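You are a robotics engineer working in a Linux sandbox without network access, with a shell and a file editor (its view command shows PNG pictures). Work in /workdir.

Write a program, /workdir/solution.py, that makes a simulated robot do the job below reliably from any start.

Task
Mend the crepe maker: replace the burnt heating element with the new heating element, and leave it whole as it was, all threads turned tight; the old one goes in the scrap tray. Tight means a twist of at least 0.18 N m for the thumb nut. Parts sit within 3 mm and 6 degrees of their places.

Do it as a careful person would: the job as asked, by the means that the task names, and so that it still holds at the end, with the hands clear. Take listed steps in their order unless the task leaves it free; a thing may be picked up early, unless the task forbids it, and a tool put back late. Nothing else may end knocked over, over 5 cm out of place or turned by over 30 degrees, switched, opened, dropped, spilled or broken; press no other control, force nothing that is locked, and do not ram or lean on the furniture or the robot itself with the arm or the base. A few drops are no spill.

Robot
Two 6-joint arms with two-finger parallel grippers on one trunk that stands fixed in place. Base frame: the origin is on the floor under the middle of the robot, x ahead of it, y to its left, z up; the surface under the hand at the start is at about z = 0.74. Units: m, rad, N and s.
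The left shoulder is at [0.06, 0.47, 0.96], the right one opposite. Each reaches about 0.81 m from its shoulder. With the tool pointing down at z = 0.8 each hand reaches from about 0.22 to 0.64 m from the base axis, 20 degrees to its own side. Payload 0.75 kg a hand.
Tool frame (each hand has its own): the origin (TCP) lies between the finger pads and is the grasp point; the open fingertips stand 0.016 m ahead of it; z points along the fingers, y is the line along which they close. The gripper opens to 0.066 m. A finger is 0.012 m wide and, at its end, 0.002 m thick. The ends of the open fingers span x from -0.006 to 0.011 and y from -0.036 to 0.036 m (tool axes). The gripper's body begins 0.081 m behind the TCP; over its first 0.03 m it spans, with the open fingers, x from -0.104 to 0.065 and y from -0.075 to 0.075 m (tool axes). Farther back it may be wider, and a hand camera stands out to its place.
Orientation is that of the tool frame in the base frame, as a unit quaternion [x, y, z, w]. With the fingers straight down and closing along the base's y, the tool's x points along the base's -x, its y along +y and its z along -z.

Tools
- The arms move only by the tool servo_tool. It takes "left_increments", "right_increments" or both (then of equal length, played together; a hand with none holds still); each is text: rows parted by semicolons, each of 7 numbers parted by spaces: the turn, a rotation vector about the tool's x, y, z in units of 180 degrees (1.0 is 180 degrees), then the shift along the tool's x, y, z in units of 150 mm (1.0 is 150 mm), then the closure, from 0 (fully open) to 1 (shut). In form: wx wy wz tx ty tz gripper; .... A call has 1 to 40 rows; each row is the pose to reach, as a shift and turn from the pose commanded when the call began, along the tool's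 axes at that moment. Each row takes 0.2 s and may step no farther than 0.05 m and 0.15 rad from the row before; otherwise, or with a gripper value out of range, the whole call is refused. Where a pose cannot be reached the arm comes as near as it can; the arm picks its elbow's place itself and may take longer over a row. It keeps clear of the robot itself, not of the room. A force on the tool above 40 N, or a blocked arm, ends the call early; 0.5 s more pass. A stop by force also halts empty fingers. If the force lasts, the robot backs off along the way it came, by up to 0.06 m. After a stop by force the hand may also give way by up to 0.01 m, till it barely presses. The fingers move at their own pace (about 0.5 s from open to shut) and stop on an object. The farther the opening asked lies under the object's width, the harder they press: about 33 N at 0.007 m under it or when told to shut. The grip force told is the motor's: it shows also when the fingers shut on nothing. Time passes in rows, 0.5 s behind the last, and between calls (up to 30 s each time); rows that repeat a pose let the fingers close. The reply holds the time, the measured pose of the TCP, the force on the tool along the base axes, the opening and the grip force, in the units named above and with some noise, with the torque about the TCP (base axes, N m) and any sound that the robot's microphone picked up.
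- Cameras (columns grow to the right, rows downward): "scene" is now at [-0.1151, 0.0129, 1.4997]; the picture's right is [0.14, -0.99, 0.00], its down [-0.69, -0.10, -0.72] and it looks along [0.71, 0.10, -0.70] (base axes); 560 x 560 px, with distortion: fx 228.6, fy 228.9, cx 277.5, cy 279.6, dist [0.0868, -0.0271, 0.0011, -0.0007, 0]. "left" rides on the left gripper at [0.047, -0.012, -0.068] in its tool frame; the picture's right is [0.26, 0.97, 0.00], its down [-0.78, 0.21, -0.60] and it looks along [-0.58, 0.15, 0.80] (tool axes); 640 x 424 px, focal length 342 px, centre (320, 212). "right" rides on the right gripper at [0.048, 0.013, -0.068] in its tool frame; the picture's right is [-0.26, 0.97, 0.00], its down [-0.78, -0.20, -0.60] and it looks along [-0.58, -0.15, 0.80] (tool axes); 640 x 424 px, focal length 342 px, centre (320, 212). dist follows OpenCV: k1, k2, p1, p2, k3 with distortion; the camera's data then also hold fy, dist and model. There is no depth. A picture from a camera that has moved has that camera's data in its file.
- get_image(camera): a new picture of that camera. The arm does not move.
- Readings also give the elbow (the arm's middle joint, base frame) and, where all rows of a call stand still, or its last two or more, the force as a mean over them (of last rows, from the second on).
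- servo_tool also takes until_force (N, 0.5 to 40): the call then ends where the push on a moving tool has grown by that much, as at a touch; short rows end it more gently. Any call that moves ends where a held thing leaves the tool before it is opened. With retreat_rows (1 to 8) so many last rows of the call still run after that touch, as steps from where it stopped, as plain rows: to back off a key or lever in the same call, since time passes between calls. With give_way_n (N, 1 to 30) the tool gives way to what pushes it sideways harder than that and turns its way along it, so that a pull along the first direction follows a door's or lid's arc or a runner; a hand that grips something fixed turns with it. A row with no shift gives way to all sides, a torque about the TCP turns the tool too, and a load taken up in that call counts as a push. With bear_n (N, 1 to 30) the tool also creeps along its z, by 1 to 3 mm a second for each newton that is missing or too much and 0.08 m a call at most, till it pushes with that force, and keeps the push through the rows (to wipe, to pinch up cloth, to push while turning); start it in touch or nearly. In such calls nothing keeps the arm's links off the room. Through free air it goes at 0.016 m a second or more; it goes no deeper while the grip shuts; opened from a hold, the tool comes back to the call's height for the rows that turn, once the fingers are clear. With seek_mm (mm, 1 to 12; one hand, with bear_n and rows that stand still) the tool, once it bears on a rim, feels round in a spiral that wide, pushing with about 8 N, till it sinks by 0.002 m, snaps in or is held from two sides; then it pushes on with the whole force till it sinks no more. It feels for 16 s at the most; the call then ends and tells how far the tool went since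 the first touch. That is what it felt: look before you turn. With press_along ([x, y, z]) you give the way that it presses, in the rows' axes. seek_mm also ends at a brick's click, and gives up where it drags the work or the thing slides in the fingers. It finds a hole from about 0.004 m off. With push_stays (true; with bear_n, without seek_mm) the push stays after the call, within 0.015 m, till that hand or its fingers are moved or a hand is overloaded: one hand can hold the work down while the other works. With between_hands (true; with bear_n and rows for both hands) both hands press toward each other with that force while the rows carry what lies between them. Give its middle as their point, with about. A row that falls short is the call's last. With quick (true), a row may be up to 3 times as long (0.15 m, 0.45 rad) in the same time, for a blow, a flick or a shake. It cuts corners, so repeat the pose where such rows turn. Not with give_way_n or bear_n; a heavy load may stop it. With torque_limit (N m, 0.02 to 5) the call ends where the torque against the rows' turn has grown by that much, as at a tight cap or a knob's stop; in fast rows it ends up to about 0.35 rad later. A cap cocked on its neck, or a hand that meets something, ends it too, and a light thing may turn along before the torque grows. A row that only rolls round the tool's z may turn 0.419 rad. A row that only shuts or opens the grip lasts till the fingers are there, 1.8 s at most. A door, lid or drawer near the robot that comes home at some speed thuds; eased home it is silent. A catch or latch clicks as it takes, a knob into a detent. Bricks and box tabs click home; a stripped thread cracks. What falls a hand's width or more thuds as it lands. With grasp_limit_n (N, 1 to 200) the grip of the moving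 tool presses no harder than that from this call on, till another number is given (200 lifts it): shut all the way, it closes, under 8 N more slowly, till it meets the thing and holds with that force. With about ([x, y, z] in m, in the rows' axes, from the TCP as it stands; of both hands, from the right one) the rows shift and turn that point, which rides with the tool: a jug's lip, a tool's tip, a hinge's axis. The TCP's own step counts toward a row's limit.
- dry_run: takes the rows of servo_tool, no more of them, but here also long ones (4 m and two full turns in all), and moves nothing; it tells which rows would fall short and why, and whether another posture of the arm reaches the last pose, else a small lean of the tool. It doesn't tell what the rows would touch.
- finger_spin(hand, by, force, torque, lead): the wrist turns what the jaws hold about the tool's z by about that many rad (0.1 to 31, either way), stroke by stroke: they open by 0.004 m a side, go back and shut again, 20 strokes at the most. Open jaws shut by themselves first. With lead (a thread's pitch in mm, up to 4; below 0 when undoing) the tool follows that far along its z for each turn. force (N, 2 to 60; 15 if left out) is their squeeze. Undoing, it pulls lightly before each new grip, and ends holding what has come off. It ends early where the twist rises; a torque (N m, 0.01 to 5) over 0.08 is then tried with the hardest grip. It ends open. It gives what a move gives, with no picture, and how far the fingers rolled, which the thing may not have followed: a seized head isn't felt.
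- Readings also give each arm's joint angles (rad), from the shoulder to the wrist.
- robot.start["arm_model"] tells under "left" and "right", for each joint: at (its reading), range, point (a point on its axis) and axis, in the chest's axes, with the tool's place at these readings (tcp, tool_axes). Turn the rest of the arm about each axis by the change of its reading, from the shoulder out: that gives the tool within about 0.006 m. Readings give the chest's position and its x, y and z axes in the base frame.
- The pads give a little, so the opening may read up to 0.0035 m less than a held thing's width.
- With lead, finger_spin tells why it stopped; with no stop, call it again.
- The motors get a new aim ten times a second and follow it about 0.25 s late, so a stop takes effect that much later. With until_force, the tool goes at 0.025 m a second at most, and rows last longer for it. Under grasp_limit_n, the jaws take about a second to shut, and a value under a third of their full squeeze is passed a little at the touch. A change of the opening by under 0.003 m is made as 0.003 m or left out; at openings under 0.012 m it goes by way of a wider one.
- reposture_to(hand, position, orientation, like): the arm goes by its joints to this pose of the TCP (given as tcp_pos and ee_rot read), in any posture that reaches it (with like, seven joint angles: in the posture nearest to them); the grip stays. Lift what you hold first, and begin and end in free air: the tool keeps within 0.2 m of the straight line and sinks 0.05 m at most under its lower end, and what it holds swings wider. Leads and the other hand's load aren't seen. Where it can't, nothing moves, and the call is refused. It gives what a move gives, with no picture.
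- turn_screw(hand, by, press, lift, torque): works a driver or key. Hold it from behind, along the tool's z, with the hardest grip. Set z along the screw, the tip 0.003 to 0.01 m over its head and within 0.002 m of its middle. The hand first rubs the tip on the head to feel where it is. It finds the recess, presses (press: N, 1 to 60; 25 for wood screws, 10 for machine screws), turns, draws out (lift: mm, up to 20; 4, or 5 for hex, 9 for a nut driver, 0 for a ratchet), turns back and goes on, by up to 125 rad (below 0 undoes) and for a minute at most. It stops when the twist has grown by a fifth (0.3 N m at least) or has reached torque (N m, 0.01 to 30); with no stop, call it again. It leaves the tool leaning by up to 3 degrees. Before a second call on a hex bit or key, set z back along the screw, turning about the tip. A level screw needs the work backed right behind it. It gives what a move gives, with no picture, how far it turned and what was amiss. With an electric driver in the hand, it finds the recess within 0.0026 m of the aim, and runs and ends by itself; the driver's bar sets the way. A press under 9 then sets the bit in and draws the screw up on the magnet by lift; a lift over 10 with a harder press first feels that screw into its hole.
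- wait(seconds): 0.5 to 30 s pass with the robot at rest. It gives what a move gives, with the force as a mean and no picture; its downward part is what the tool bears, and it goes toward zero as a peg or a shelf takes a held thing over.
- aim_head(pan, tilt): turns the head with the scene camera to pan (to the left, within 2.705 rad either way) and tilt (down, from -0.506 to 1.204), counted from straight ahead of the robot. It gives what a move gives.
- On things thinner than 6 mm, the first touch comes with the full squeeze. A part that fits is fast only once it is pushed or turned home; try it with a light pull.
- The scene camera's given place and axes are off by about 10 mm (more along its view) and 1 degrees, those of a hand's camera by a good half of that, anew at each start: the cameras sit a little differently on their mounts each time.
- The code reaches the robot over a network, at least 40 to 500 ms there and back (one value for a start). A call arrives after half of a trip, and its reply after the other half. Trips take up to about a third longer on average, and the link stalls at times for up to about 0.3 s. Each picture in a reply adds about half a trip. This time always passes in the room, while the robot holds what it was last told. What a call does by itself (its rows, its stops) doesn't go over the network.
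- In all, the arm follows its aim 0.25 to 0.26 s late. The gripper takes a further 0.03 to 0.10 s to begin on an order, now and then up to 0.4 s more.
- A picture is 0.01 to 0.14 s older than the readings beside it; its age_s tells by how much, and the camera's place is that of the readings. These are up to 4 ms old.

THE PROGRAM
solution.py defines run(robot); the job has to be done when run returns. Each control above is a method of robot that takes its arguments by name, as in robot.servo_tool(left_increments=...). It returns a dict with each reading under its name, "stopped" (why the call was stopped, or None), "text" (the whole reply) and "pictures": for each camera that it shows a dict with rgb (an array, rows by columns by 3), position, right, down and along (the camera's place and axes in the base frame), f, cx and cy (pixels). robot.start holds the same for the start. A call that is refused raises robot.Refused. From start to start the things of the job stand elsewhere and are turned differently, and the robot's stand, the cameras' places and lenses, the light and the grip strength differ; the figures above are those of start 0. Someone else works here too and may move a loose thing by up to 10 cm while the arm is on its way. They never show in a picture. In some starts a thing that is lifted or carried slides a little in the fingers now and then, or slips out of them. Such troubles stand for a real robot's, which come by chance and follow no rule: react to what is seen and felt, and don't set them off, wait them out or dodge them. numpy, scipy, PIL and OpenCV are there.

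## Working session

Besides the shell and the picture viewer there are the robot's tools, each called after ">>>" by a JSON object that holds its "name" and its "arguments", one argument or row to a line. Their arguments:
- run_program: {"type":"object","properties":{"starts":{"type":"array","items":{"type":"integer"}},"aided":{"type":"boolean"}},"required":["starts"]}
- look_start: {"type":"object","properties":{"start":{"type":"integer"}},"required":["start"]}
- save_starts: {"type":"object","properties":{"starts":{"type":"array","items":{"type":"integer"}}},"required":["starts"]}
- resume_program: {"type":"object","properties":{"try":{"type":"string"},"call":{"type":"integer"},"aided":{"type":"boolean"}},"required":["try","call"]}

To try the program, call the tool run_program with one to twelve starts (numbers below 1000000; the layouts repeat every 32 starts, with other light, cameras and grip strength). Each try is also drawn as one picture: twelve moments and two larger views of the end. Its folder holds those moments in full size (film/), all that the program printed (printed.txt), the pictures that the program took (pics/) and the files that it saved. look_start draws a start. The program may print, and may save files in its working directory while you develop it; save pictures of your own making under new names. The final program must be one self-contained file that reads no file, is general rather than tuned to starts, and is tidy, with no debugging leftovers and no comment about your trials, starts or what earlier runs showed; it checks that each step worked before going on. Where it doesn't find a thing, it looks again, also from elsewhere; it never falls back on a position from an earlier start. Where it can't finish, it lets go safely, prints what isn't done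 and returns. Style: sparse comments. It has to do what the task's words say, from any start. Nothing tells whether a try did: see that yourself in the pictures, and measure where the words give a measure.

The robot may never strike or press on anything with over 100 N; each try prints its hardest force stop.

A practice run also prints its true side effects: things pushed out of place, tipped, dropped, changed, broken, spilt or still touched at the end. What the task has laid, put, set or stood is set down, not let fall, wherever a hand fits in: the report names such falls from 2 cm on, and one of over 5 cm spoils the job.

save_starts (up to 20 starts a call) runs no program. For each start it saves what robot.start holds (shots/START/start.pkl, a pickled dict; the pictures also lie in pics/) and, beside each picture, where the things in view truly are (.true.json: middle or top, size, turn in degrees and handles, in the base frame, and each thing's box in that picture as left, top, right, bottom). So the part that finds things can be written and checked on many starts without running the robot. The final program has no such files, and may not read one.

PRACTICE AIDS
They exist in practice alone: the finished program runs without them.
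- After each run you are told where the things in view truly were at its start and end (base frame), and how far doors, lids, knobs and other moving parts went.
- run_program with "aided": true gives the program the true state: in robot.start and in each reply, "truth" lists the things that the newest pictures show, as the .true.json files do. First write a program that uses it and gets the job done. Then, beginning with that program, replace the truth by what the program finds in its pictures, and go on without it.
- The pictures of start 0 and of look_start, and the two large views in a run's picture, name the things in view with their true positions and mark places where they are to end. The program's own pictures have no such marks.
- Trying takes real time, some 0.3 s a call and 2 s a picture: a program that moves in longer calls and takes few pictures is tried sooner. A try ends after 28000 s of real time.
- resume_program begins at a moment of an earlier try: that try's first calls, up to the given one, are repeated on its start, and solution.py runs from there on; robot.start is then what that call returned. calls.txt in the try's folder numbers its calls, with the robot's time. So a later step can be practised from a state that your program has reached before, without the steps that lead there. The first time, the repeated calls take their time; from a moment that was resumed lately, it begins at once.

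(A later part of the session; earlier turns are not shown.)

```bash
cd /workdir/dev; cat src/45_table* src/50_planner*
```

```text
# ---------------------------------------------------------------- the table, from the scene camera

CELL = 0.005
GRID = np.stack(np.meshgrid(np.arange(0.1, 1.1, CELL), np.arange(-1.1, 1.1, CELL), [TABLE], indexing='ij'), -1)[:, :, 0]


def cells(P):
    index = np.round((P[..., :2] - GRID[0, 0, :2]) / CELL).astype(int)
    return np.clip(index[..., 0], 0, GRID.shape[0] - 1), np.clip(index[..., 1], 0, GRID.shape[1] - 1)


def distances(mask):
    return np.minimum(cv2.distanceTransform((~mask).astype(np.uint8), cv2.DIST_L2, 5), 1000) * CELL


def opened(mask, width):
    kernel = cv2.getStructuringElement(cv2.MORPH_ELLIPSE, (int(width / CELL) | 1,) * 2)
    return cv2.morphologyEx(mask.astype(np.uint8), cv2.MORPH_OPEN, kernel) > 0


def stretch(flags, index):
    """The first and last index of the unbroken run of true flags round an index."""
    gaps = np.flatnonzero(~flags)
    return gaps[gaps < index].max(initial=-1) + 1, gaps[gaps > index].min(initial=len(flags)) - 1


class Table:
    """A top view of the table: its edges, the red tray, grey rings, and how far each place is from other things."""

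    def __init__(self, pic, known, M):
        uv = pic.pixel(GRID)
        r, g, b = cv2.split(np.log(cv2.GaussianBlur(pic.sample(uv, pic.rgb).astype(np.float32), (0, 0), 0.7) + 3))
        hidden = np.zeros(g.shape, np.uint8)
        for points in known:
            shadow = np.array(cells(pic.on_level(pic.pixel(points), TABLE))[::-1]).T
            cv2.fillConvexPoly(hidden, cv2.convexHull(shadow), 1)
        hidden = distances(hidden > 0) < 0.025
        beside = ~hidden & (np.abs(GRID[..., :2] - M[:2, 3]) < (0.08, 0.5)).all(-1)
        self.light, self.grey, red = (c - np.median(c[beside]) for c in (g, b - r, r - g))
        wood = (np.abs(self.grey) < 0.25) & (np.abs(red) < 0.15) & (self.light > -0.8) & pic.usable(uv)
        red = opened(red > 0.45, 0.03)
        hidden |= distances(red) < 0.035
        other = opened(~(wood | hidden), 0.06)
        i, j = cells(M[:3, 3])
        front = stretch(other[:, j - 80:j + 80].mean(1) < 0.4, i - 20)[0]
        right, left = stretch(other[front + 6:front + 46].mean(0) < 0.6, j)
        self.low, self.high = GRID[front + 1, right + 1, :2], GRID[-1, left - 1, :2]
        top = distances(~self.over(GRID)) > 0.03
        self.room = distances(opened(other & top, 0.05))
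        self.bare = top & ~hidden
        self.tray = self.find_tray(red & top)

    def over(self, P, overhang=0.0):
        return ((P[..., :2] > self.low - overhang) & (P[..., :2] < self.high + overhang)).all(-1)

    def find_tray(self, red):
        blobs = [b for b in cv2.findContours(red.astype(np.uint8), cv2.RETR_EXTERNAL, cv2.CHAIN_APPROX_NONE)[0]
                 if 0.025 < cv2.contourArea(b) * CELL ** 2 < 0.08]
        if not blobs:
            return None
        (j, i), _, angle = cv2.minAreaRect(max(blobs, key=cv2.contourArea))
        return flat(*GRID[round(i) - 2, round(j)], wrap(-4 * angle * DEG) / 4)

    def rings(self):
        """Likely poses of an element: a thin grey ring on bare wood, with a light block on it."""
        r = np.hypot(*np.mgrid[-20:21, -20:21]) * CELL / MM
        ring, around = np.abs(r - 72) < 5, (np.abs(r - 72) > 12) & (r < 96)
        grey = np.clip(self.grey, -0.1, 0.3)
        score = cv2.filter2D(grey, -1, ring / ring.sum() - 1.5 * around / around.sum()) * self.bare
        peaks = np.argwhere((score == cv2.dilate(score, np.ones((21, 21)))) & (score > 0.05))
        block, poses = cv2.GaussianBlur(grey * (self.light > -0.15), (0, 0), 2.5), []
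        for i, j in sorted(peaks, key=lambda k: -score[tuple(k)])[:3]:
            options = np.array([flat(*GRID[i, j], yaw) for yaw in np.arange(0, 360, 5) * DEG])
            poses.append(options[block[cells(options[:, :3] @ (0, -0.075, 0, 1) + 0.008 * X)].argmax()])
        return poses


# ---------------------------------------------------------------- the parts, and where they can be held and laid

PAD = np.array([0.0026, 0, 0.016])
CLEAR = TABLE + 0.19
HAND_BOXES = np.array([[(-104, -75, -160), (70, 75, -81)], [(-35, -60, -81), (75, 60, -45)]]) * MM
HAND_CORNERS = np.array([(x, y, hi[2]) for lo, hi in HAND_BOXES for x in (lo[0], hi[0]) for y in (lo[1], hi[1])])
HAND_RIM = np.array([(x, y, -0.09) for x in (-0.104, -0.02, 0.07) for y in (-0.075, 0, 0.075)])
MAKER_FOOT = patch(147, -117, 117)
MAKER_SHADE = np.vstack([MAKER_FOOT, patch(177, -28, 28)])


def tips(p, yaw=0.0, pitch=0.0):
    return down(p, yaw, pitch) @ tf(-PAD)


def raised(T):
    return up(max(0.0, CLEAR - T[2, 3])) @ T


def opening_for(width, spare=1.0):
    return width + min(0.008 + 0.01 * min(spare, 1), 0.8 * width)


def finger_points(opening):
    P = np.vstack([finger_corners(min(opening, OPEN), back) for back in range(0, 61, 15)]) * MM
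    return np.vstack([P, P * (1, -1, 1)])


def bearing(arm, point):
    return np.arctan2(*(point - shoulder(arm.side))[1::-1])


class Part:
    """A part: the room it needs on the table, its seat in the maker, the spot where it is held and its size there (mm)."""

    def __init__(self, name, shape, foot, seat=(0, 0, 0), spot=(0, 0, 0), size=(0, 0, 0), alike=1, pitches=(), weight=0.0):
        self.name, self.shape, self.foot, self.weight, self.middle = name, shape, foot, weight, MIDDLES[shape]
        self.seat, self.spot, self.size = tf(np.array(seat) * MM), np.array(spot) * MM, np.array(size) * MM
        self.width, self.heart = self.size[1], np.maximum(self.spot, (-1, -1, 0.005))
        self.turns = [rz(2 * np.pi * k / alike) for k in range(alike)]
        yaws = (0, np.pi) if alike == 1 else (0,)
        self.upright = [tips(self.spot, yaw) for yaw in yaws]
        self.grips = self.upright + [tips(self.heart, yaw, pitch) for pitch in pitches for yaw in yaws]
        self.pose, self.park = None, None
        self.fitted, self.astray = True, False

    @property
    def centre(self):
        return apply(self.pose, self.middle)

    def span(self, grip):
        """Its width between the fingers."""
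        return self.size[np.abs(grip[:3, 1]).argmax()]

    def rest(self, pose):
        """The attitude in which it comes to rest from a pose."""
        return max(RESTS[self.shape], key=lambda A: A[2, :3] @ pose[2, :3])

    def tumbled(self, pose):
        return self.rest(pose)[2, 2] < 0.9

    def variants(self, pose):
        """A pose; for a round part, those that are the same to it and have the y axis level."""
        if self.shape is not NUT:
            return [pose]
        yaws = np.arange(12) * np.pi / 6 if abs(pose[2, 2]) > 0.94 else [np.arctan2(pose[1, 2], pose[0, 2])]
        return [flat(*apply(pose, self.middle), yaw) @ ry(tilt_of(pose)) @ tf(-self.middle) for yaw in yaws]

    def grounded(self, attitude, core=None):
        """The pose, relative to a place on the table, in which the part (or its core) touches it in this attitude."""
        T = tf(w=rotvec(attitude)) @ tf(-self.middle)
        return up(-(core or self.shape).cloud(T)[:, 2].min()) @ T


class Planner:
    def __init__(self, robot):
        self.rig = Rig(robot)
        self.arms = self.left, self.right = self.rig.left, self.rig.right
        self.plate = Part('plate', PLATE, np.vstack([hoops(20, 50, 80, 109), patch(177, -35, 35)]), (0, 0, 72.5),
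                          (167, 0, 29.5), (19.5, 55.4, 20.4), weight=5.2)
        self.nuts = [Part(name + ' thumb nut', NUT, hoops(14, 32), (x, 0, z), (0, 0, 10), (27, 27, 18), 12, (0.3, 0.6, -0.3))
                     for name, x, z in (('left', -130, 109), ('right', 130, 109), ('inner', 0, 84.4))]
        self.bar = Part('clamp bar', BAR, np.vstack([patch(80, -10, 10), patch(15, -28, 28)]), (0, 0, 74.4), (0, 0, 3),
                        (160, 20, 10), pitches=(0.3, -0.3, 0.6))
        self.old, self.new = (Part(name + ' element', ELEMENT, np.vstack([hoops(74), patch(20, -105, -47)]), (0, 0, 66),
                                   (0, -75, 11), (39.8, 25.7, 24), pitches=(0.2, 0.35, 0.5, 0.6, 0.7, -0.3, -0.6))
                              for name in ('burnt', 'new'))
        for element in (self.old, self.new):
            element.grips += [tips(element.heart, np.pi / 2, pitch) for pitch in (0.35, 0.55, 0.7)]
        self.tray = Part('scrap tray', TRAY, patch(110, -108, 108), alike=4)
        self.new.fitted = self.tray.fitted = False
        self.parts = [self.plate, self.new, self.old, self.bar, *self.nuts, self.tray]
        self.table, self.home, self.makers = None, None, {}

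    def seat(self, part):
        return self.rig.anchor @ part.seat

    def maker(self, parts=None):
        """The shape of the housing with these parts, or with those that are fitted now."""
        parts = tuple(p for p in self.parts if p.fitted) if parts is None else tuple(parts)
        if parts not in self.makers:
            self.makers[parts] = Shape().join(HOUSING)
            for part in parts:
                self.makers[parts].join(part.shape, part.seat[:3, 3])
        return self.makers[parts]

    def lying(self, *besides):
        return [p for p in self.parts if not p.fitted and p.pose is not None and p not in besides
                and all(arm.load is not p for arm in self.arms)]

    def things(self, *besides):
        """The shapes and poses of the maker and of the parts that lie about."""
        return [(self.maker(), self.rig.anchor)] + [(p.shape, p.pose) for p in self.lying(self.tray, *besides)]

    def footprints(self, *besides):
        return [apply(self.rig.anchor, MAKER_SHADE)] + [apply(p.pose, p.foot) for p in self.lying(*besides)]

    def can(self, arm, T, spare=1.0, things=(), opening=OPEN):
        """Whether a hand can come down to T, clear of the table, of what stands on it and of these things."""
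        if not arm.reaches(T, raised(T), raised(T @ up(-0.035)), (T + raised(T)) / 2, spare=spare):
            return False
        fingers = finger_points(opening)
        if apply(T, np.vstack([fingers, HAND_CORNERS]))[:, 2].min() < TABLE + 0.5 * MM:
            return False
        if self.table.room[cells(apply(T, HAND_RIM))].min() < 0.012 * spare:
            return False
        for shape, P in things:
            if np.any(shape.distance(apply(inv(P) @ T, fingers)) < spare * (0.005 - 0.15 * fingers[:, 2])):
                return False
            Q = shape.cloud(inv(T) @ P)
            if any(((Q > lo - 0.012 * spare) & (Q < hi + 0.012 * spare)).all(1).any() for lo, hi in HAND_BOXES):
                return False
        return True

    def holdable(self, arm, part, P, grip, spare=1.0, M=None):
        """Of the poses that are all the same as P for this part, the one that suits the wrist best, or None."""
        cover = [] if part in (self.bar, self.nuts[2]) else [self.plate, *self.nuts[:2]]
        things = self.things(part) if M is None else [(self.maker(cover), M)]
        poses = sorted((P @ turn for turn in part.turns), key=lambda Q: abs(np.nan_to_num(arm.solve(Q @ grip)[5])))
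        return next((Q for Q in poses if self.can(arm, Q @ grip, spare, things, opening_for(part.span(grip), spare))), None)

    def grips_at(self, arm, part, P, grips=None, spare=1.0, M=None):
        return [G for G in (part.grips if grips is None else grips) if self.holdable(arm, part, P, G, spare, M) is not None]

    def handle_grip(self, arm, *places, M=None, spare=1.0):
        """How a hand can hold its handle of the plate at all of these places, or None."""
        things = [(HOUSING, self.rig.anchor if M is None else M)]
        for pitch in (0.2, 0.35, 0.5, 0.62, 0.72):
            grip = tips(self.plate.spot * (-arm.side, 1, 1), np.pi * (arm.side < 0), pitch)
            if all(self.can(arm, P @ grip, spare, things) for P in places):
                return grip
        return None

    def room_beside(self, taken):
        mask = np.zeros(GRID.shape[:2], bool)
        mask[cells(np.vstack(taken))] = True
        return np.minimum(distances(mask), self.table.room)

    def free_places(self, foot, near, yaws, taken, gap, overhang=0.0, reach=0.4):
        """Level poses at which a footprint is clear of the points taken, the nearest and the first yaws first."""
        room, middles = self.room_beside(taken), GRID[::3, ::3].reshape(-1, 3)
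        middles = middles[(norm(middles[:, :2] - near) < reach) & self.table.over(middles)]
        found = []
        for k, yaw in enumerate(yaws):
            P = middles[:, None] + apply(rz(yaw), foot)
            free = middles[self.table.over(P, overhang).all(1) & (room[cells(P)].min(1) > gap)]
            found += [(cost + 0.004 * k, *p, yaw) for cost, p in zip(norm(free[:, :2] - near), free)]
        return (flat(*row[1:]) for row in sorted(found))

    def plate_park(self, M, spare=1.0):
        """Where both hands can set the plate down, to the right of the maker at M."""
        seat = M @ self.plate.seat
        if any(self.handle_grip(arm, seat, M=M, spare=spare) is None for arm in self.arms):
            return None
        taken = [apply(M, MAKER_FOOT)] + [apply(p.pose, p.foot) for p in self.lying(self.plate, self.new)]
        near, yaws = (self.table.low[0] + 0.12, M[1, 3] - 0.44), np.array([-90, -82, -98, -74, -106]) * DEG
        places = (P for overhang in (0.012, 0.03, 0.05)
                  for P in self.free_places(self.plate.foot, near, yaws, taken, 0.014, overhang, 0.25))
        return next((P for P in places if all(self.handle_grip(arm, seat, P, M=M, spare=spare) is not None
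                                              for arm in self.arms)), None)

    def parks(self, M, spare, stray=None):
        """Places for a stray part and for all that still have to be laid aside while the maker stands at M, or None."""
        found, beside = {}, apply(M, (-0.2, 0, 0))[:2]
        if self.plate.fitted and self.old.fitted:
            found[self.plate] = self.plate_park(M, spare)
            if found[self.plate] is None:
                return None
        wanted = [p for p in (self.new, self.old, self.bar, *self.nuts)
                  if p.park is None or p is stray or (p.fitted and self.old.fitted)]
        for part in wanted:
            others = {**{p: p.pose for p in self.lying(*wanted)}, **found}
            taken = [apply(M, MAKER_SHADE)] + [apply(P, p.foot) for p, P in others.items()]
            yaws = np.array([-90, 90, 0, 180, -45, 135, 45, -135][:8 // len(part.turns) or 1]) * DEG
            places = self.free_places(part.foot, beside, yaws, taken, 0.01 + 0.006 * spare, -0.03 * spare * (part.shape is NUT))
            found[part] = next((P for P in places if self.grips_at(self.left, part, P, part.grips[:1], spare, M)), None)
            if found[part] is None:
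                return None
        return found

    def plan_parks(self, stray=None):
        parks = next(filter(None, (self.parks(self.rig.anchor, spare, stray) for spare in (1.0, 0.7, 0.4))), {})
        for part, place in parks.items():
            part.park = place
        log('parks', {p.name: mmdeg(P)[[0, 1, 5]].tolist() for p, P in parks.items()})
        if self.plate.park is None:
            raise Trouble('there is no room to lay the parts aside')

    def workable(self, M, spare):
        nuts = [tips((M @ nut.seat)[:3, 3], yaw_of(M)) for nut in self.nuts]
        return all(self.can(self.left, T, spare) for T in nuts) and self.parks(M, spare) is not None

    def bench(self):
        """A pose of the maker, before the left arm, that leaves leeway for the work."""
        front, left = self.table.low[0], self.table.high[1]
        near = (front + 0.14 - 0.2 * max(0, front - 0.25), np.clip(left - 0.46, 0.19, 0.235))
        yaws = np.array([-97, -90, -104]) * DEG
        places = list(self.free_places(MAKER_FOOT, near, yaws, self.footprints()[1:], 0.01, 0.018, 0.1))
        for spare in (1.3, 0.9, 0.5):
            for M in places[:4] + places[4:100:8]:
                if self.workable(M, spare):
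                    return M
        return None
```

```bash
cd /workdir/dev; cat src/55_looking*
```

```text
# ---------------------------------------------------------------- looking

HEAD_POSES = [(0.0, 0.8), (0.3, 0.9), (-0.3, 0.9)]


class Looking(Planner):
    maker_missed = False

    def rest(self, *arms):
        """Takes hands out of the way and out of the scene camera's view."""
        poses = {arm: down((0.2, 0.7 * arm.side, 0.99), 0.5 * arm.side) for arm in arms}
        routes = {arm: arm.route(T, CLEAR) for arm, T in poses.items() if norm((T - arm.pose)[:3, 3]) > 0.05}
        if routes:
            self.rig.move(routes, free=True)

    def alone(self, arm):
        self.rest(*(other for other in self.arms if other is not arm))

    def face(self, arm, target, distance, turn=0.0, low=False):
        """Points the camera of an empty hand at a target, if the arm can: from above, or from low down and aslant."""
        pitches = (0.2, 0, 0.4) * low + (-0.15, 0, 0.2, 0.4, 0.6, 0.8)
        views = [arm.view(target, distance, bearing(arm, target) + t, p) for t in (turn, turn / 2, 0) for p in pitches]
        for T in [T for T in views if low and self.can(arm, T, 1.5, self.things())] + [raised(T) for T in views]:
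            if self.can(arm, T, 0.7):
                self.alone(arm)
                arm.grip = 0.0
                arm.swing(T, CLEAR)
                return True
        return False

    def see_load(self, arm, pic):
        for spread, reach in ((HELD, 18), (4 * HELD, 60)):
            fit = find(pic, arm.load.shape, arm.load_pose, spread, reach=reach)
            log('load %.2f %d' % (fit.share, fit.count), reach, mmdeg(inv(arm.carried) @ fit.T), 'tilt %.1f' % (tilt_of(pic.pose @ fit.T) / DEG))
            if fit.share > (0.56 if arm.load is self.plate else 0.65):
                arm.carried = fit.T
                return True
        return False

    def see(self, arm, need=False, moved=False):
        """Looks with a hand's camera, and notes where its load is and, if it shows, the maker."""
        pic, M = arm.look(), self.rig.anchor
        load_seen = not arm.load or self.see_load(arm, pic)
        hiding = [(arm.load.shape, arm.load_pose)] if arm.load else []
        tries = [(ROUGH, 84)] if moved or arm.views < 2 else [(TRACKED, 12), (ROUGH, 60)][:1 + need]
        for spread, reach in tries:
            fit = find(pic, self.maker(), M, spread, hiding, reach)
            pic.maker_seen = fit.share > (0.52 if fit.count > 330 else 0.66) and fit.count > (120 if reach > 20 else 70)
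            if pic.maker_seen:
                if moved:
                    self.rig.set_anchor(M)
                arm.learn(pic, fit, 0.3 * MM if reach != 60 else 10 * MM)
                break
        log('maker %.2f %d' % (fit.share, fit.count), reach, mmdeg(inv(M) @ self.rig.anchor), mmdeg(inv(self.rig.anchor) @ pic.pose @ fit.T))
        if need and not (pic.maker_seen and load_seen):
            self.maker_missed = load_seen
            raise Trouble('the %s is not where it was expected' % ('maker' if load_seen else arm.load.name))
        return pic

    def match(self, pic, part, guess, spread, reach=18, hiding=()):
        """Fits a part near a guess: level if that will do, else at any tilt."""
        fit = Fit(guess, None)
        if tilt_of(guess) < 0.3:
            fit = find(pic, part.shape, levelled(guess, part.middle), spread, hiding, reach)
        if fit.share < 0.85 and not part.fitted and part is not self.tray:
            tilted = find(pic, part.shape, guess, LOOSE, hiding, reach)
            fit = tilted if tilted.count > 1.12 * fit.count else fit
        return fit

    def is_twin(self, part, P):
        """Whether a part of the same shape is known to be at P."""
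        poses = [self.seat(p) if p.fitted else p.pose for p in self.parts if p is not part and p.shape is part.shape]
        return any(Q is not None and norm(apply(P - Q, part.middle)) < 0.016 for Q in poses)

    def spot(self, arm, pic, part, spread=LYING, reach=18, guess=None):
        """Finds a part near where it is thought to be."""
        guess = part.pose if guess is None else guess
        fit = self.match(pic, part, guess, spread, reach)
        P = pic.pose @ fit.T
        log('spot', part.name, '%.2f %d' % (fit.share, fit.count), mmdeg(inv(guess) @ P))
        if fit.share < (0.68 if tilt_of(guess) < 0.3 else 0.6) or fit.count < 30 or self.is_twin(part, P):
            return False
        points = part.shape.cloud()
        nearest = points[norm(apply(P, points) - arm.pose[:3, 3]).argmin()]
        part.pose, part.astray = levelled(P, nearest) if part.fitted or tilt_of(P) < 3 * DEG else P, False
        return True

    def lose(self, part, where):
        part.fitted, part.astray = False, True
        raise Trouble('the %s is not %s' % (part.name, where))

    # the scene camera

    def scene(self, attempt=0):
        self.rest(*self.arms)
        if attempt:
            pan, tilt = HEAD_POSES[attempt - 1]
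            self.rig.call('aim_head', pan=pan, tilt=tilt)
        return self.rig.picture('scene')

    def find_maker(self):
        """Finds the maker with the scene camera, and then from near by. It has its socket toward the robot."""
        poses = [tf((0.55, 0, TABLE)) @ A for A in attitudes(range(-175, 0, 7), [0])]
        for attempt in range(len(HEAD_POSES) + 1):
            pic, shape = self.scene(attempt), self.maker()
            guesses = scan(pic, shape, poses, (0.25, 0.6), 5)
            fit = max((find(pic, shape, T, FAR) for T in guesses), key=lambda f: f.share * f.count)
            log('scene maker %.2f %d' % (fit.share, fit.count), mmdeg(pic.pose @ fit.T))
            if fit.share < 0.55:
                continue
            self.rig.set_anchor(pic.pose @ fit.T)
            self.table = self.read_table(pic)
            seen = [self.face(self.left, apply(self.rig.anchor, (x, 0, 0.1)), distance, turn)
                    and self.see(self.left, moved=x == 0).maker_seen
                    for x, distance, turn in ((0, 0.33, 0), (0.02, 0.26, -0.9), (-0.1, 0.2, 1.0))]
            if sum(seen) >= 2:
                self.table, self.maker_missed = self.read_table(pic), False
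                return
        raise Trouble('the maker cannot be found')

    def read_table(self, pic):
        """Sets the scene camera's aim right by the maker, and maps the table."""
        M, shape, middle = self.rig.anchor, self.maker(), (0, 0, 0.07)
        fit = find(pic, shape, M, FAR)
        log('table: maker %.2f %d' % (fit.share, fit.count), mmdeg(inv(M) @ pic.pose @ fit.T))
        if fit.share > 0.55:
            pic.pose = pic.pose @ tf(w=np.cross(unit(apply(fit.T, middle)), unit(apply(inv(pic.pose) @ M, middle))))
        return Table(pic, [shape.cloud(M)] + [PLATE.cloud(p.pose) for p in self.lying() if p is self.plate], M)

    def suggested(self, part):
        """Where the last scene picture shows something like the part."""
        twins = [p.pose for p in self.lying(part) if p.shape is part.shape]
        poses = self.table.rings() if part.shape is ELEMENT else [self.table.tray] if part is self.tray else []
        return [P for P in poses if P is not None and all(norm((P - Q)[:2, 3]) > 0.05 for Q in twins)]

    def survey(self, *parts):
        for attempt in range(len(HEAD_POSES) + 1):
            if attempt or not parts:
                self.table = self.read_table(self.scene(max(0, attempt - 1)))
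            if all(self.suggested(part) for part in parts):
                for part in parts:
                    part.pose, part.astray = self.suggested(part)[0], True
                log('table', self.table.low, self.table.high, [mmdeg(part.pose) for part in parts])
                return
        raise Trouble('the %s cannot be found' % ' or the '.join(part.name for part in parts))

    # finding a part that has gone astray

    def recognise(self, pic, part, near, size, least=0.35):
        """The pose of a part that rests, in any attitude and on anything, within size of a point; or None.
        least is the share of it that has to be in view."""
        shape, core, things = part.shape, CORES.get(part.shape, part.shape), self.things(part)
        for other, P in things:
            pic.blank(other, P)
        heights = [0] if part is self.tray else np.arange(0, 0.125, 0.03 if core is shape else 0.015)
        poses = [tf((*near[:2], TABLE + h)) @ part.grounded(A, core) for h in heights for A in ATTITUDES[shape]]
        poses = [P for P in poses if apply(P, part.middle)[2] < TABLE + 0.16]
        guesses = scan(pic, core, poses, size, 5 if shape is NUT else 9, 12, 0.0 if core is shape else 0.35)
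        fits = [self.match(pic, part, P if core is shape else spin(pic, shape, core, P), LYING * (1, 1, 4, 2, 2, 2), 18, things)
                for P in guesses]
        if shape is ELEMENT and fits:
            best = max(fits, key=lambda f: f.merit)
            flipped = find(pic, shape, pic.pose @ best.T @ FLIP, LOOSE, things)
            fits += [flipped] * (flipped.share > 0.75 and flipped.merit > 1.15 * best.merit)
        for fit in sorted(fits, key=lambda f: -f.merit):
            P = pic.pose @ fit.T
            gaps = [shape.cloud(P)[:, 2].min() - TABLE] + [other.distance(shape.cloud(inv(T) @ P)).min() for other, T in things]
            shown = in_view(pic, shape, P, things)
            log('seek', part.name, '%.2f %d shown %.2f gap %.1f' % (fit.share, fit.count, shown, min(gaps) * 1e3), np.round(apply(P, part.middle) * 1e3), 'tilt %.0f' % (tilt_of(P) / DEG))
            if (fit.share > (0.62 if part in (self.plate, self.tray) else 0.68) and fit.count > 25 and shown > least
                    and -0.02 < min(gaps) < 0.014 and not self.is_twin(part, P)):
                return P
        return None

    def guesses(self, part):
        """Where it was, where the scene camera suggests, and round about."""
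        middle = np.r_[part.centre[:2], TABLE]
        yield middle
        if part.shape is ELEMENT or part is self.tray:
            self.survey()
            yield from (P[:3, 3] for P in self.suggested(part))
        for radius, count in ((0.09, 4), (0.2, 7), (0.34, 10)):
            for angle in (np.arange(count) + 0.5) * 2 * np.pi / count:
                yield middle + radius * rz(angle)[:3, 0]

    def search(self, part):
        """Looks for a part with the hand cameras, and makes sure of it from another side."""
        far, near = {NUT: (0.28, 0.16), BAR: (0.28, 0.25), ELEMENT: (0.32, 0.3)}.get(part.shape, (0.34, 0.31))
        mark = part.heart if part.shape is ELEMENT else part.middle
        for point in self.guesses(part):
            arms = sorted(self.arms, key=lambda arm: norm(point - shoulder(arm.side)))
            aim = np.minimum(point, (self.table.low[0] + 0.36, 1, 1))
            arm = self.table.over(point, 0.03) and next((arm for arm in arms if self.face(arm, aim, far)), None)
            P = self.recognise(self.see(arm), part, point, 0.13) if arm else None
            for turn in () if P is None else (0.9, -0.9, 0.2):
                centre = apply(P, part.middle)
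                if part is self.tray:
                    Q = P
                elif self.face(arm, centre, near, turn, low=part.shape is NUT):
                    Q = self.recognise(self.see(arm), part, centre, 0.035, 0.35 if part is self.plate else 0.6)
                else:
                    break
                if Q is not None and norm(apply(Q - P, mark)) < 0.03:
                    flipped = part is self.bar and Q[2, 2] > 0.7 and Q[:3, 0] @ part.pose[:3, 0] < 0
                    Q = levelled(Q, part.middle) if tilt_of(Q) < 3 * DEG else Q
                    part.pose, part.astray = Q @ rz(np.pi * flipped), False
                    log('found', part.name, mmdeg(part.pose))
                    return
                P = P if Q is None else Q
        raise Trouble('the %s cannot be found' % part.name)
```

```bash
cd /workdir/dev; cat src/60_handling*
```

```text
# ---------------------------------------------------------------- taking and putting

LEANS = (0.4, 0.55, 0.72, 0.1)
ALONG_BAR = (0, 0.03, -0.03, 0.065, -0.065)
SWIVEL, RIM = np.array([(0, -80, 12.5), (0, 72, 4.2)]) * MM


class Handling(Looking):
    hemmed_in = None

    def attach(self, arm, part, pose):
        arm.load, arm.carried, arm.span = part, inv(arm.camera(arm.q)) @ pose, arm.opening
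        part.fitted = False

    def take(self, arm, part, grip, spare=1.0):
        """Grips a part, in its seat or where it lies, at the tool pose grip in the part's frame."""
        self.alone(arm)
        arm.grip = closure(opening_for(max(part.span(grip), 0.018), spare))
        arm.swing(part.pose @ grip @ up(-0.042), CLEAR)
        for last in (False, False, True):
            pic = self.see(arm, need=part.fitted)
            if part.fitted:
                part.pose = self.seat(part)
            if not self.spot(arm, pic, part, *((TRACKED, 18) if part.fitted else (LYING, 40))):
                self.lose(part, 'where it was')
            miss = twist(inv(part.pose @ grip) @ arm.pose)
            if last or (norm(miss[:2]) < 0.006 and norm(miss[3:]) < 0.12):
                break
            arm.line(part.pose @ grip @ up(-0.038))
        part.astray = not part.fitted
        arm.approach(part.pose @ grip)
        arm.fingers(0)
        if not arm.holds(part.span(grip)):
            raise Trouble('the fingers missed the %s' % part.name)
        self.attach(arm, part, part.pose)

    def lift(self, arm, height=0.03):
        arm.line(up(height) @ arm.pose, step=0.012)
        self.see(arm)

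    def take_up(self, arm, part, grip, spare):
        """Takes and lifts a part that lies loose; one that sits badly in the fingers is set back."""
        self.take(arm, part, grip, spare)
        self.lift(arm)
        x, y, z = apply(inv(arm.pose) @ arm.load_pose @ grip, PAD) - PAD
        if abs(x) > 0.013 or z > 0.002 + 0.28 * part.size[2]:
            self.let_go(arm)
            raise Trouble('the %s sat badly in the fingers' % part.name)

    def carry(self, arm, P):
        """Swings the load to the pose P, high enough to pass over the maker."""
        hang = max(arm.placing(Q)[2, 3] - arm.load.shape.cloud(Q)[:, 2].min() for Q in (arm.load_pose, P))
        arm.swing(arm.placing(P), max(CLEAR, TABLE + 0.14 + hang))

    def release(self, arm):
        part = arm.load
        part.pose, part.astray, arm.load = arm.load_pose, True, None
        arm.fingers(opening_for(arm.opening))
        arm.line(arm.pose @ up(-0.035))

    def put(self, arm, place):
        part = arm.load
        self.carry(arm, up(0.016) @ place)
        if arm.read('force')[2] > 14:
            raise Trouble('the %s has come down on something' % part.name)
        self.see(arm)
        arm.line(arm.placing(up(0.0005) @ place), step=0.006, free=False)
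        self.release(arm)
        if tilt_of(place) < 0.01:
            self.spot(arm, arm.look(), part, guess=place)

    def lay(self, arm, places):
        """Puts what a hand holds down at the first of the places that it reaches."""
        grip = inv(arm.load_pose) @ arm.pose
        for spare, place in ((s, P) for s in (0.8, 0.2) for P in places):
            over = self.holdable(arm, arm.load, up(0.005) @ place, grip, spare)
            if over is not None:
                return self.put(arm, up(-0.005) @ over)
        raise Trouble('there is no place within reach for the %s' % arm.load.name)

    def let_go(self, *arms):
        """Lowers what the hands hold till it is borne, wherever that is, and opens them."""
        for _ in range(30):
            before = [arm.pose for arm in arms]
            if min(apply(T, PAD)[2] for T in before) < TABLE + 0.008:
                break
            self.rig.play({arm: arm.path([up(-0.008) @ arm.pose]) for arm in arms})
            if any((T - arm.pose)[2, 3] < 0.003 or arm.read('force')[2] > 10 for arm, T in zip(arms, before)):
                break
        self.rig.ease(*arms)
        for arm in arms:
            self.release(arm)

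    def pick(self, arm, part, grips, spare):
        """Takes a part from where it lies with the first of the grips that the arm can use."""
        for grip in grips:
            pose = self.holdable(arm, part, part.pose, grip, spare)
            if pose is not None:
                part.pose = pose
                self.take_up(arm, part, grip, 2 * spare)
                return True
        return False

    def transfer(self, part, places):
        """Brings a part to one of the places or, where no grip serves at both ends, a stage nearer."""
        for spare in (1.0, 0.3):
            grips = {arm: [G for G in part.grips if any(self.grips_at(arm, part, P, [G], spare) for P in places)]
                     for arm in self.arms}
            for arm in self.arms:
                if self.pick(arm, part, grips[arm], spare):
                    return self.lay(arm, places)
            for giver, taker in ((a, b) for a in self.arms for b in self.arms if grips[b]):
                if self.hand_over(part, giver, taker, grips[taker], spare):
                    return
        self.resettle(part, places[0], self.pinches(part))

    def tray_places(self):
        """Poses of an element that lies flat in the tray, those nearest to its middle first."""
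        if self.tray.astray:
            self.search(self.tray)
        shifts = sorted(((x, y, 0.004) for x in (0, -0.012, 0.012) for y in (0, -0.012, 0.012)), key=lambda s: norm(np.array(s)))
        return [self.tray.pose @ tf(shift) @ rz(yaw) @ tf((0, 0.006, 0)) for shift in shifts for yaw in np.arange(24) * np.pi / 12]

    def hand_over(self, part, giver, taker, wanted, spare):
        """Lays a part where the taker can use one of the grips that it wants: in the tray if the table has no room."""
        usable = self.grips_at(giver, part, part.pose, None, spare)
        near = part.pose[:2, 3] if giver is taker else (self.table.low[0] + 0.13, -0.06)
        yaws = np.array([-90, -120, 180, -150, -60, 150, -30, 90, 120, 0][:10 // len(part.turns) or 1]) * DEG
        places = list(self.free_places(part.foot, near, yaws, self.footprints(part), 0.01 + 0.01 * spare, 0.02 * (spare < 0.5), 0.25))
        if part is self.new and usable and giver is not taker and spare < 0.5:
            places += self.tray_places()
        for P in places if usable else ():
            grips = self.grips_at(giver, part, P, usable, spare + 0.2)
            if grips and self.grips_at(taker, part, P, wanted, spare + 0.4):
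                self.pick(giver, part, grips, spare)
                self.lay(giver, [P])
                return True
        return False

    def stow(self, part):
        """Sees to it that a part lies at its park."""
        for _ in range(6):
            self.ready(part)
            misses = [norm(apply(part.pose @ turn - part.park, part.foot)).max() for turn in part.turns]
            if min(misses) < 0.025 and self.grips_at(self.left, part, part.pose, part.upright, 0.1):
                return
            self.plan_parks(part)
            self.transfer(part, [part.park])
        raise Trouble('the %s cannot be laid aside' % part.name)

    # parts that have fallen

    def ready(self, part):
        """Finds a part that has gone astray, and sets it upright if it has tumbled."""
        for _ in range(6):
            if part.astray:
                self.search(part)
            if not part.tumbled(part.pose):
                return
            if part.shape is not ELEMENT:
                self.resettle(part, part.park, self.turnings(part, part.pose), self.pinches(part))
            elif not self.turn_over(part):
                self.resettle(part, part.park, self.pinches(part))
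        raise Trouble('the %s cannot be set upright' % part.name)

    def turnings(self, part, pose):
        """Ways to turn a tumbled part a stage toward upright: its pose, the grip, and the attitude to let it go in."""
        if part.shape is ELEMENT:
            return [(pose, ry(np.pi) @ tips(SWIVEL * (1, 1, -1), np.pi / 2, 0.7) @ up(0.006), rx(-1.22))]
        if part is self.bar:
            return [(pose, tf(part.middle) @ rx(-np.pi / 2) @ tips((x, 0, 0), yaw, pitch), rx(0.84))
                    for x in ALONG_BAR for pitch in (0, 0.3, -0.3, 0.6) for yaw in (0, np.pi)]
        tilt = tilt_of(pose)
        excess = tilt - np.pi / 2 * (tilt > 2)
        leans = [(a, b) for a in LEANS for b in LEANS if -0.1 < excess - a - b < 0.33]
        return [(P, tf(part.middle) @ ry(-tilt) @ T @ up(0.003 * (tilt < 2)), ry(tilt - before - after))
                for before, after in sorted(leans, key=lambda ab: abs(excess - sum(ab))) for P in part.variants(pose)
                for T in (tips((0, 0, 0), 0, -before), tips((0, 0, 0), np.pi, before))]

    def pinches(self, part):
        """Ways to get a part out of a tight place, from any side, and to set it down the same way up."""
        frames = [(P, flat(*apply(P, part.heart + shift * X), np.arctan2(-x, y)) @ rx(np.arcsin(z)))
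                  for shift in (ALONG_BAR if part is self.bar else [0]) for P in part.variants(part.pose)
                  for x, y, z in P[:3, :3].T[part.size < (0.03 if part.tumbled(P) else 0.05)] if abs(z) < 0.75]
        if part.shape is NUT and len(frames) < 6:
            frames += [(frames[0][0], flat(*part.centre, yaw)) for yaw in np.arange(12) * np.pi / 12]
        return [(P, inv(P) @ frame @ rx(roll) @ tips((0, 0, 0), yaw, pitch) @ up(0.0025), part.rest(P))
                for roll in (0, 0.3, -0.3) for pitch in (0, 0.35, -0.35, 0.7, -0.7, 1.0)
                for P, frame in frames for yaw in (0, np.pi)]

    def handy(self, part, pose, spare):
        """Whether a part that lies at this pose can be taken on from there."""
        if not part.tumbled(pose):
            return any(self.grips_at(arm, part, pose, None, spare) for arm in self.arms)
        return any(self.can(arm, P @ grip, spare, self.things(part), opening_for(part.span(grip)))
                   for P, grip, _ in self.turnings(part, pose)[:24] for arm in self.arms)

    def open_places(self, part, goal, gap, overhang):
        """A choice of free places all over the table, most of them near the goal."""
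        places = list(self.free_places(part.foot, goal[:2, 3], np.arange(12) * np.pi / 6, self.footprints(part), gap, overhang, 0.9))
        return [places[int(k)] for k in np.geomspace(1, len(places), 300) - 1] if places else []

    def turn_over(self, part):
        """Takes an element that lies on its back by the ends of its block, and stands it aslant on its rim.
        The block swivels between the fingers as the hand comes down."""
        things, [(pose, grip, attitude)] = self.things(part), self.turnings(part, part.pose)
        opening = opening_for(part.span(grip))
        slants = [tf((0, 0.0004 * angle, 0)) @ tf(RIM) @ rx(-angle * DEG) @ tf(-RIM) for angle in (70, 58, 45, 30, 15, 0)]
        way = [tips(apply(S, SWIVEL), -np.pi / 2, -pitch * DEG) @ up(0.006) for S, pitch in zip(slants, (70, 70, 64, 52, 40, 28))]
        for arm, spare in ((arm, spare) for spare in (0.7, 0.25) for arm in self.arms):
            for P in self.open_places(part, part.park, 0.02, -0.02) if self.can(arm, pose @ grip, spare, things, opening) else ():
                if all(self.can(arm, P @ T, spare, things, opening) for T in way) and self.handy(part, P, spare):
                    self.take_up(arm, part, grip, spare)
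                    self.carry(arm, up(0.02) @ P @ way[0] @ inv(arm.pose) @ arm.load_pose)
                    say('turn over', mmdeg(P), arm.q, self.see(arm) and '')
                    arm.line(*(up(0.002) @ P @ T for T in way[1:]), step=0.012, free=False)
                    arm.carried = inv(arm.camera(arm.q)) @ P
                    say('turned', arm.read('force'), arm.opening, self.see(arm) and '')
                    self.let_go(arm)
                    return True
        return False

    def resettle(self, part, goal, *choices):
        """Takes a part in the first of the ways that will do, and sets it down in the open, toward a goal."""
        things = self.things(part)
        leeways = (0.7, 0.02, -0.02), (0.25, 0.02, -0.02), (0.1, 0.008, 0.02 * (part.shape is not NUT))
        for ways, (spare, gap, overhang) in ((ways, leeway) for ways in choices for leeway in leeways):
            places = self.open_places(part, goal, gap, overhang)
            for arm, (pose, grip, attitude) in ((arm, way) for arm in self.arms for way in ways):
                if not self.can(arm, pose @ grip, spare, things, opening_for(max(part.span(grip), 0.018), spare)):
                    continue
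                opening, held, rest = opening_for(part.span(grip)), part.grounded(attitude), part.grounded(part.rest(attitude))
                held = up(MM + np.clip(-apply(held @ grip, finger_points(opening))[:, 2].min(), 0, 0.007)) @ held
                for P in places:
                    if self.can(arm, P @ held @ grip, spare + 0.2, things, opening) and self.handy(part, P @ rest, spare + 0.3):
                        part.pose = pose
                        self.take_up(arm, part, grip, spare)
                        return self.put(arm, P @ held)
        self.hemmed_in, part.astray = part, True
        raise Trouble('the %s is out of reach' % part.name)


# ---------------------------------------------------------------- fitting parts over pins

class Fitting(Handling):
    """holes names, for each arm at work, the point of the load that has to pass over a pin."""

    def borne(self, holes):
        """The pose of a load that is held by one hand or by two."""
        if len(holes) == 1:
            return next(iter(holes)).load_pose
        a, b = (apply(arm.load_pose, holes[arm]) for arm in self.arms)
        x = unit(b - a)
        P = flat(*(a + b) / 2, np.arctan2(x[1], x[0])) @ ry(-np.arcsin(x[2]))
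        return P @ tf(-sum(holes.values()) / 2)

    def bring(self, holes, *places, step=0.006, free=True):
        P, way = self.borne(holes), []
        for A, B in zip((P,) + places, places):
            move = twist(inv(A) @ B)
            n = int(max(norm(move[:3]) / step, norm(move[3:]) / 0.05)) + 1
            way += [blend(A, B, k / n) @ inv(P) for k in range(1, n + 1)]
        self.rig.move({arm: arm.checked([arm.solve(D @ arm.pose) for D in way]) for arm in holes}, free)

    def offset(self, arm, hole):
        """How far a hole of the load is from its place, along the maker's axes."""
        return apply(inv(self.seat(arm.load)) @ arm.load_pose, hole) - hole

    def shoulder_step(self, arm, hole, height):
        """The step of the shoulder alone that lowers a hole to a height over its place."""
        depth = max(0.0, self.offset(arm, hole)[2] - height)
        return np.eye(6)[1] * arm.joint_steps(apply(arm.load_pose, hole), -depth * Z)[1]

    def sink(self, holes, height):
        self.rig.move({arm: arm.nudged(self.shoulder_step(arm, hole, height)) for arm, hole in holes.items()})
        for arm in holes:
            self.see(arm)
        log('sunk', [np.round((self.offset(arm, hole)) * 1e3, 1) for arm, hole in holes.items()], [arm.read('force') for arm in holes])
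        return max(self.offset(arm, hole)[2] for arm, hole in holes.items())

    def aim_at(self, holes, mouth, oriented):
        """Hovers just over the pins' tips, and turns the wrists till the shoulders need only sink."""
        for _ in range(5):
            for arm in holes:
                self.see(arm, need=True)
            misses = {arm: mouth * Z - self.offset(arm, hole) for arm, hole in holes.items()}
            along, steps = np.mean([miss[0] for miss in misses.values()]), {}
            for arm, hole in holes.items():
                shift = self.rig.anchor[:3, :3] @ (along, *misses[arm][1:])
                turn = wrap(yaw_of(self.rig.anchor) - yaw_of(arm.load_pose)) if oriented else None
                step = arm.joint_steps(apply(arm.load_pose, hole), shift, turn)
                step[1] *= 1 + 2 * MM / shift[2] if shift[2] < -3.2 * MM else 0
                steps[arm] = step * (np.abs(step) > [1, 0, 1, 2.2e-3, 2.2e-3, 5e-3])
            log('aim', [np.round(m * 1e3, 1) for m in misses.values()], [np.round(s * 1e3, 1) for s in steps.values()])
            if not np.any(list(steps.values())):
                return
            self.rig.move({arm: arm.nudged(step) for arm, step in steps.items()})

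    def feel_round(self, holes, radius, oriented):
        """Circles with the wrists while the load bears on the pins."""
        t = np.arange(1, 19) / 18
        path = np.vstack([np.c_[np.cos(16 * t), np.sin(16 * t), 0 * t, np.sin(11 * t) / 0.09] * (radius * t)[:, None], np.zeros(4)])
        aims = {}
        for arm, hole in holes.items():
            start, point = arm.joints_of(arm.aim), apply(arm.load_pose, hole)
            steps = [arm.joint_steps(point, p[:3], p[3] if oriented else None) * (0, 0, 0, 1, 1, 1) for p in path]
            aims[arm] = [forward(arm.side, start + step) for step in steps]
        self.rig.move(aims)

    def slip_on(self, holes, mouth, oriented=False, deep=False):
        """Lowers the load till its holes have passed the tips of their pins, at the height mouth over its seat."""
        part = next(iter(holes)).load

        def passes(depth):
            return (self.sink(holes, mouth - depth) < mouth - 0.002
                    and (not deep or self.sink(holes, mouth - 0.011) < mouth - 0.006))

        for attempt in range(4):
            seat = self.seat(part)
            if part.shape is NUT:
                seat = flat(*seat[:3, 3], yaw_of(self.borne(holes)))
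            self.bring(holes, up(mouth + 0.008) @ seat, free=attempt == 0)
            self.aim_at(holes, mouth, oriented)
            if passes(0.005):
                return
            self.feel_round(holes, (3 + attempt) * MM, oriented)
            if passes(0.0035):
                return
        raise Trouble('the %s does not go on' % part.name)

    def offer(self, part, seat, mouth):
        """Carries a part with the left hand to over its pins."""
        arm = self.left
        self.ready(part)
        grips = [G for G in part.upright if self.can(arm, seat @ G, 0.5)]
        if not self.pick(arm, part, grips, 0.3):
            self.stow(part)
            if not self.pick(arm, part, grips, 0.1):
                raise Trouble('the %s is out of reach' % part.name)
        self.carry(arm, up(mouth + 0.02) @ seat)
        self.see(arm, need=True)
        if tilt_of(inv(arm.load_pose) @ arm.pose) < np.pi - 0.12:
            raise Trouble('the %s is askew in the fingers' % part.name)

    def leave_seated(self, arm):
        part = arm.load
        self.rig.ease(arm)
        self.release(arm)
        part.fitted, part.astray = True, False
        self.check_seated(arm, part)

    def check_seated(self, arm, part):
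        pic = self.see(arm)
        fit = find(pic, part.shape, self.seat(part), TRACKED * (1, 1, 1, 3, 3, 3), [(HOUSING, self.rig.anchor)])
        P = inv(self.seat(part)) @ pic.pose @ fit.T
        spot = part.spot * (-arm.side, 1, 1)
        say('seated', part.name, '%.2f' % fit.share, mmdeg(P), np.round((apply(P, spot) - spot) * 1e3, 1))
        miss = apply(P, spot) - spot
        if fit.share < 0.55 or norm(miss[:2]) > 0.005 or not -0.005 < miss[2] < 0.0035 or norm(rotvec(P)) > 8 * DEG:
            part.pose = pic.pose @ fit.T
            self.lose(part, 'down in its seat')

    def look_up(self, part):
        """Finds a part that has gone astray, which may have dropped into its seat."""
        if part.astray:
            self.search(part)
            x, y, z = apply(inv(self.seat(part)) @ part.pose, part.middle) - part.middle
            part.fitted = np.hypot(x, y) < 0.005 and abs(z) < (0.017 if part.shape is NUT else 0.003) and tilt_of(part.pose) < 0.15
```

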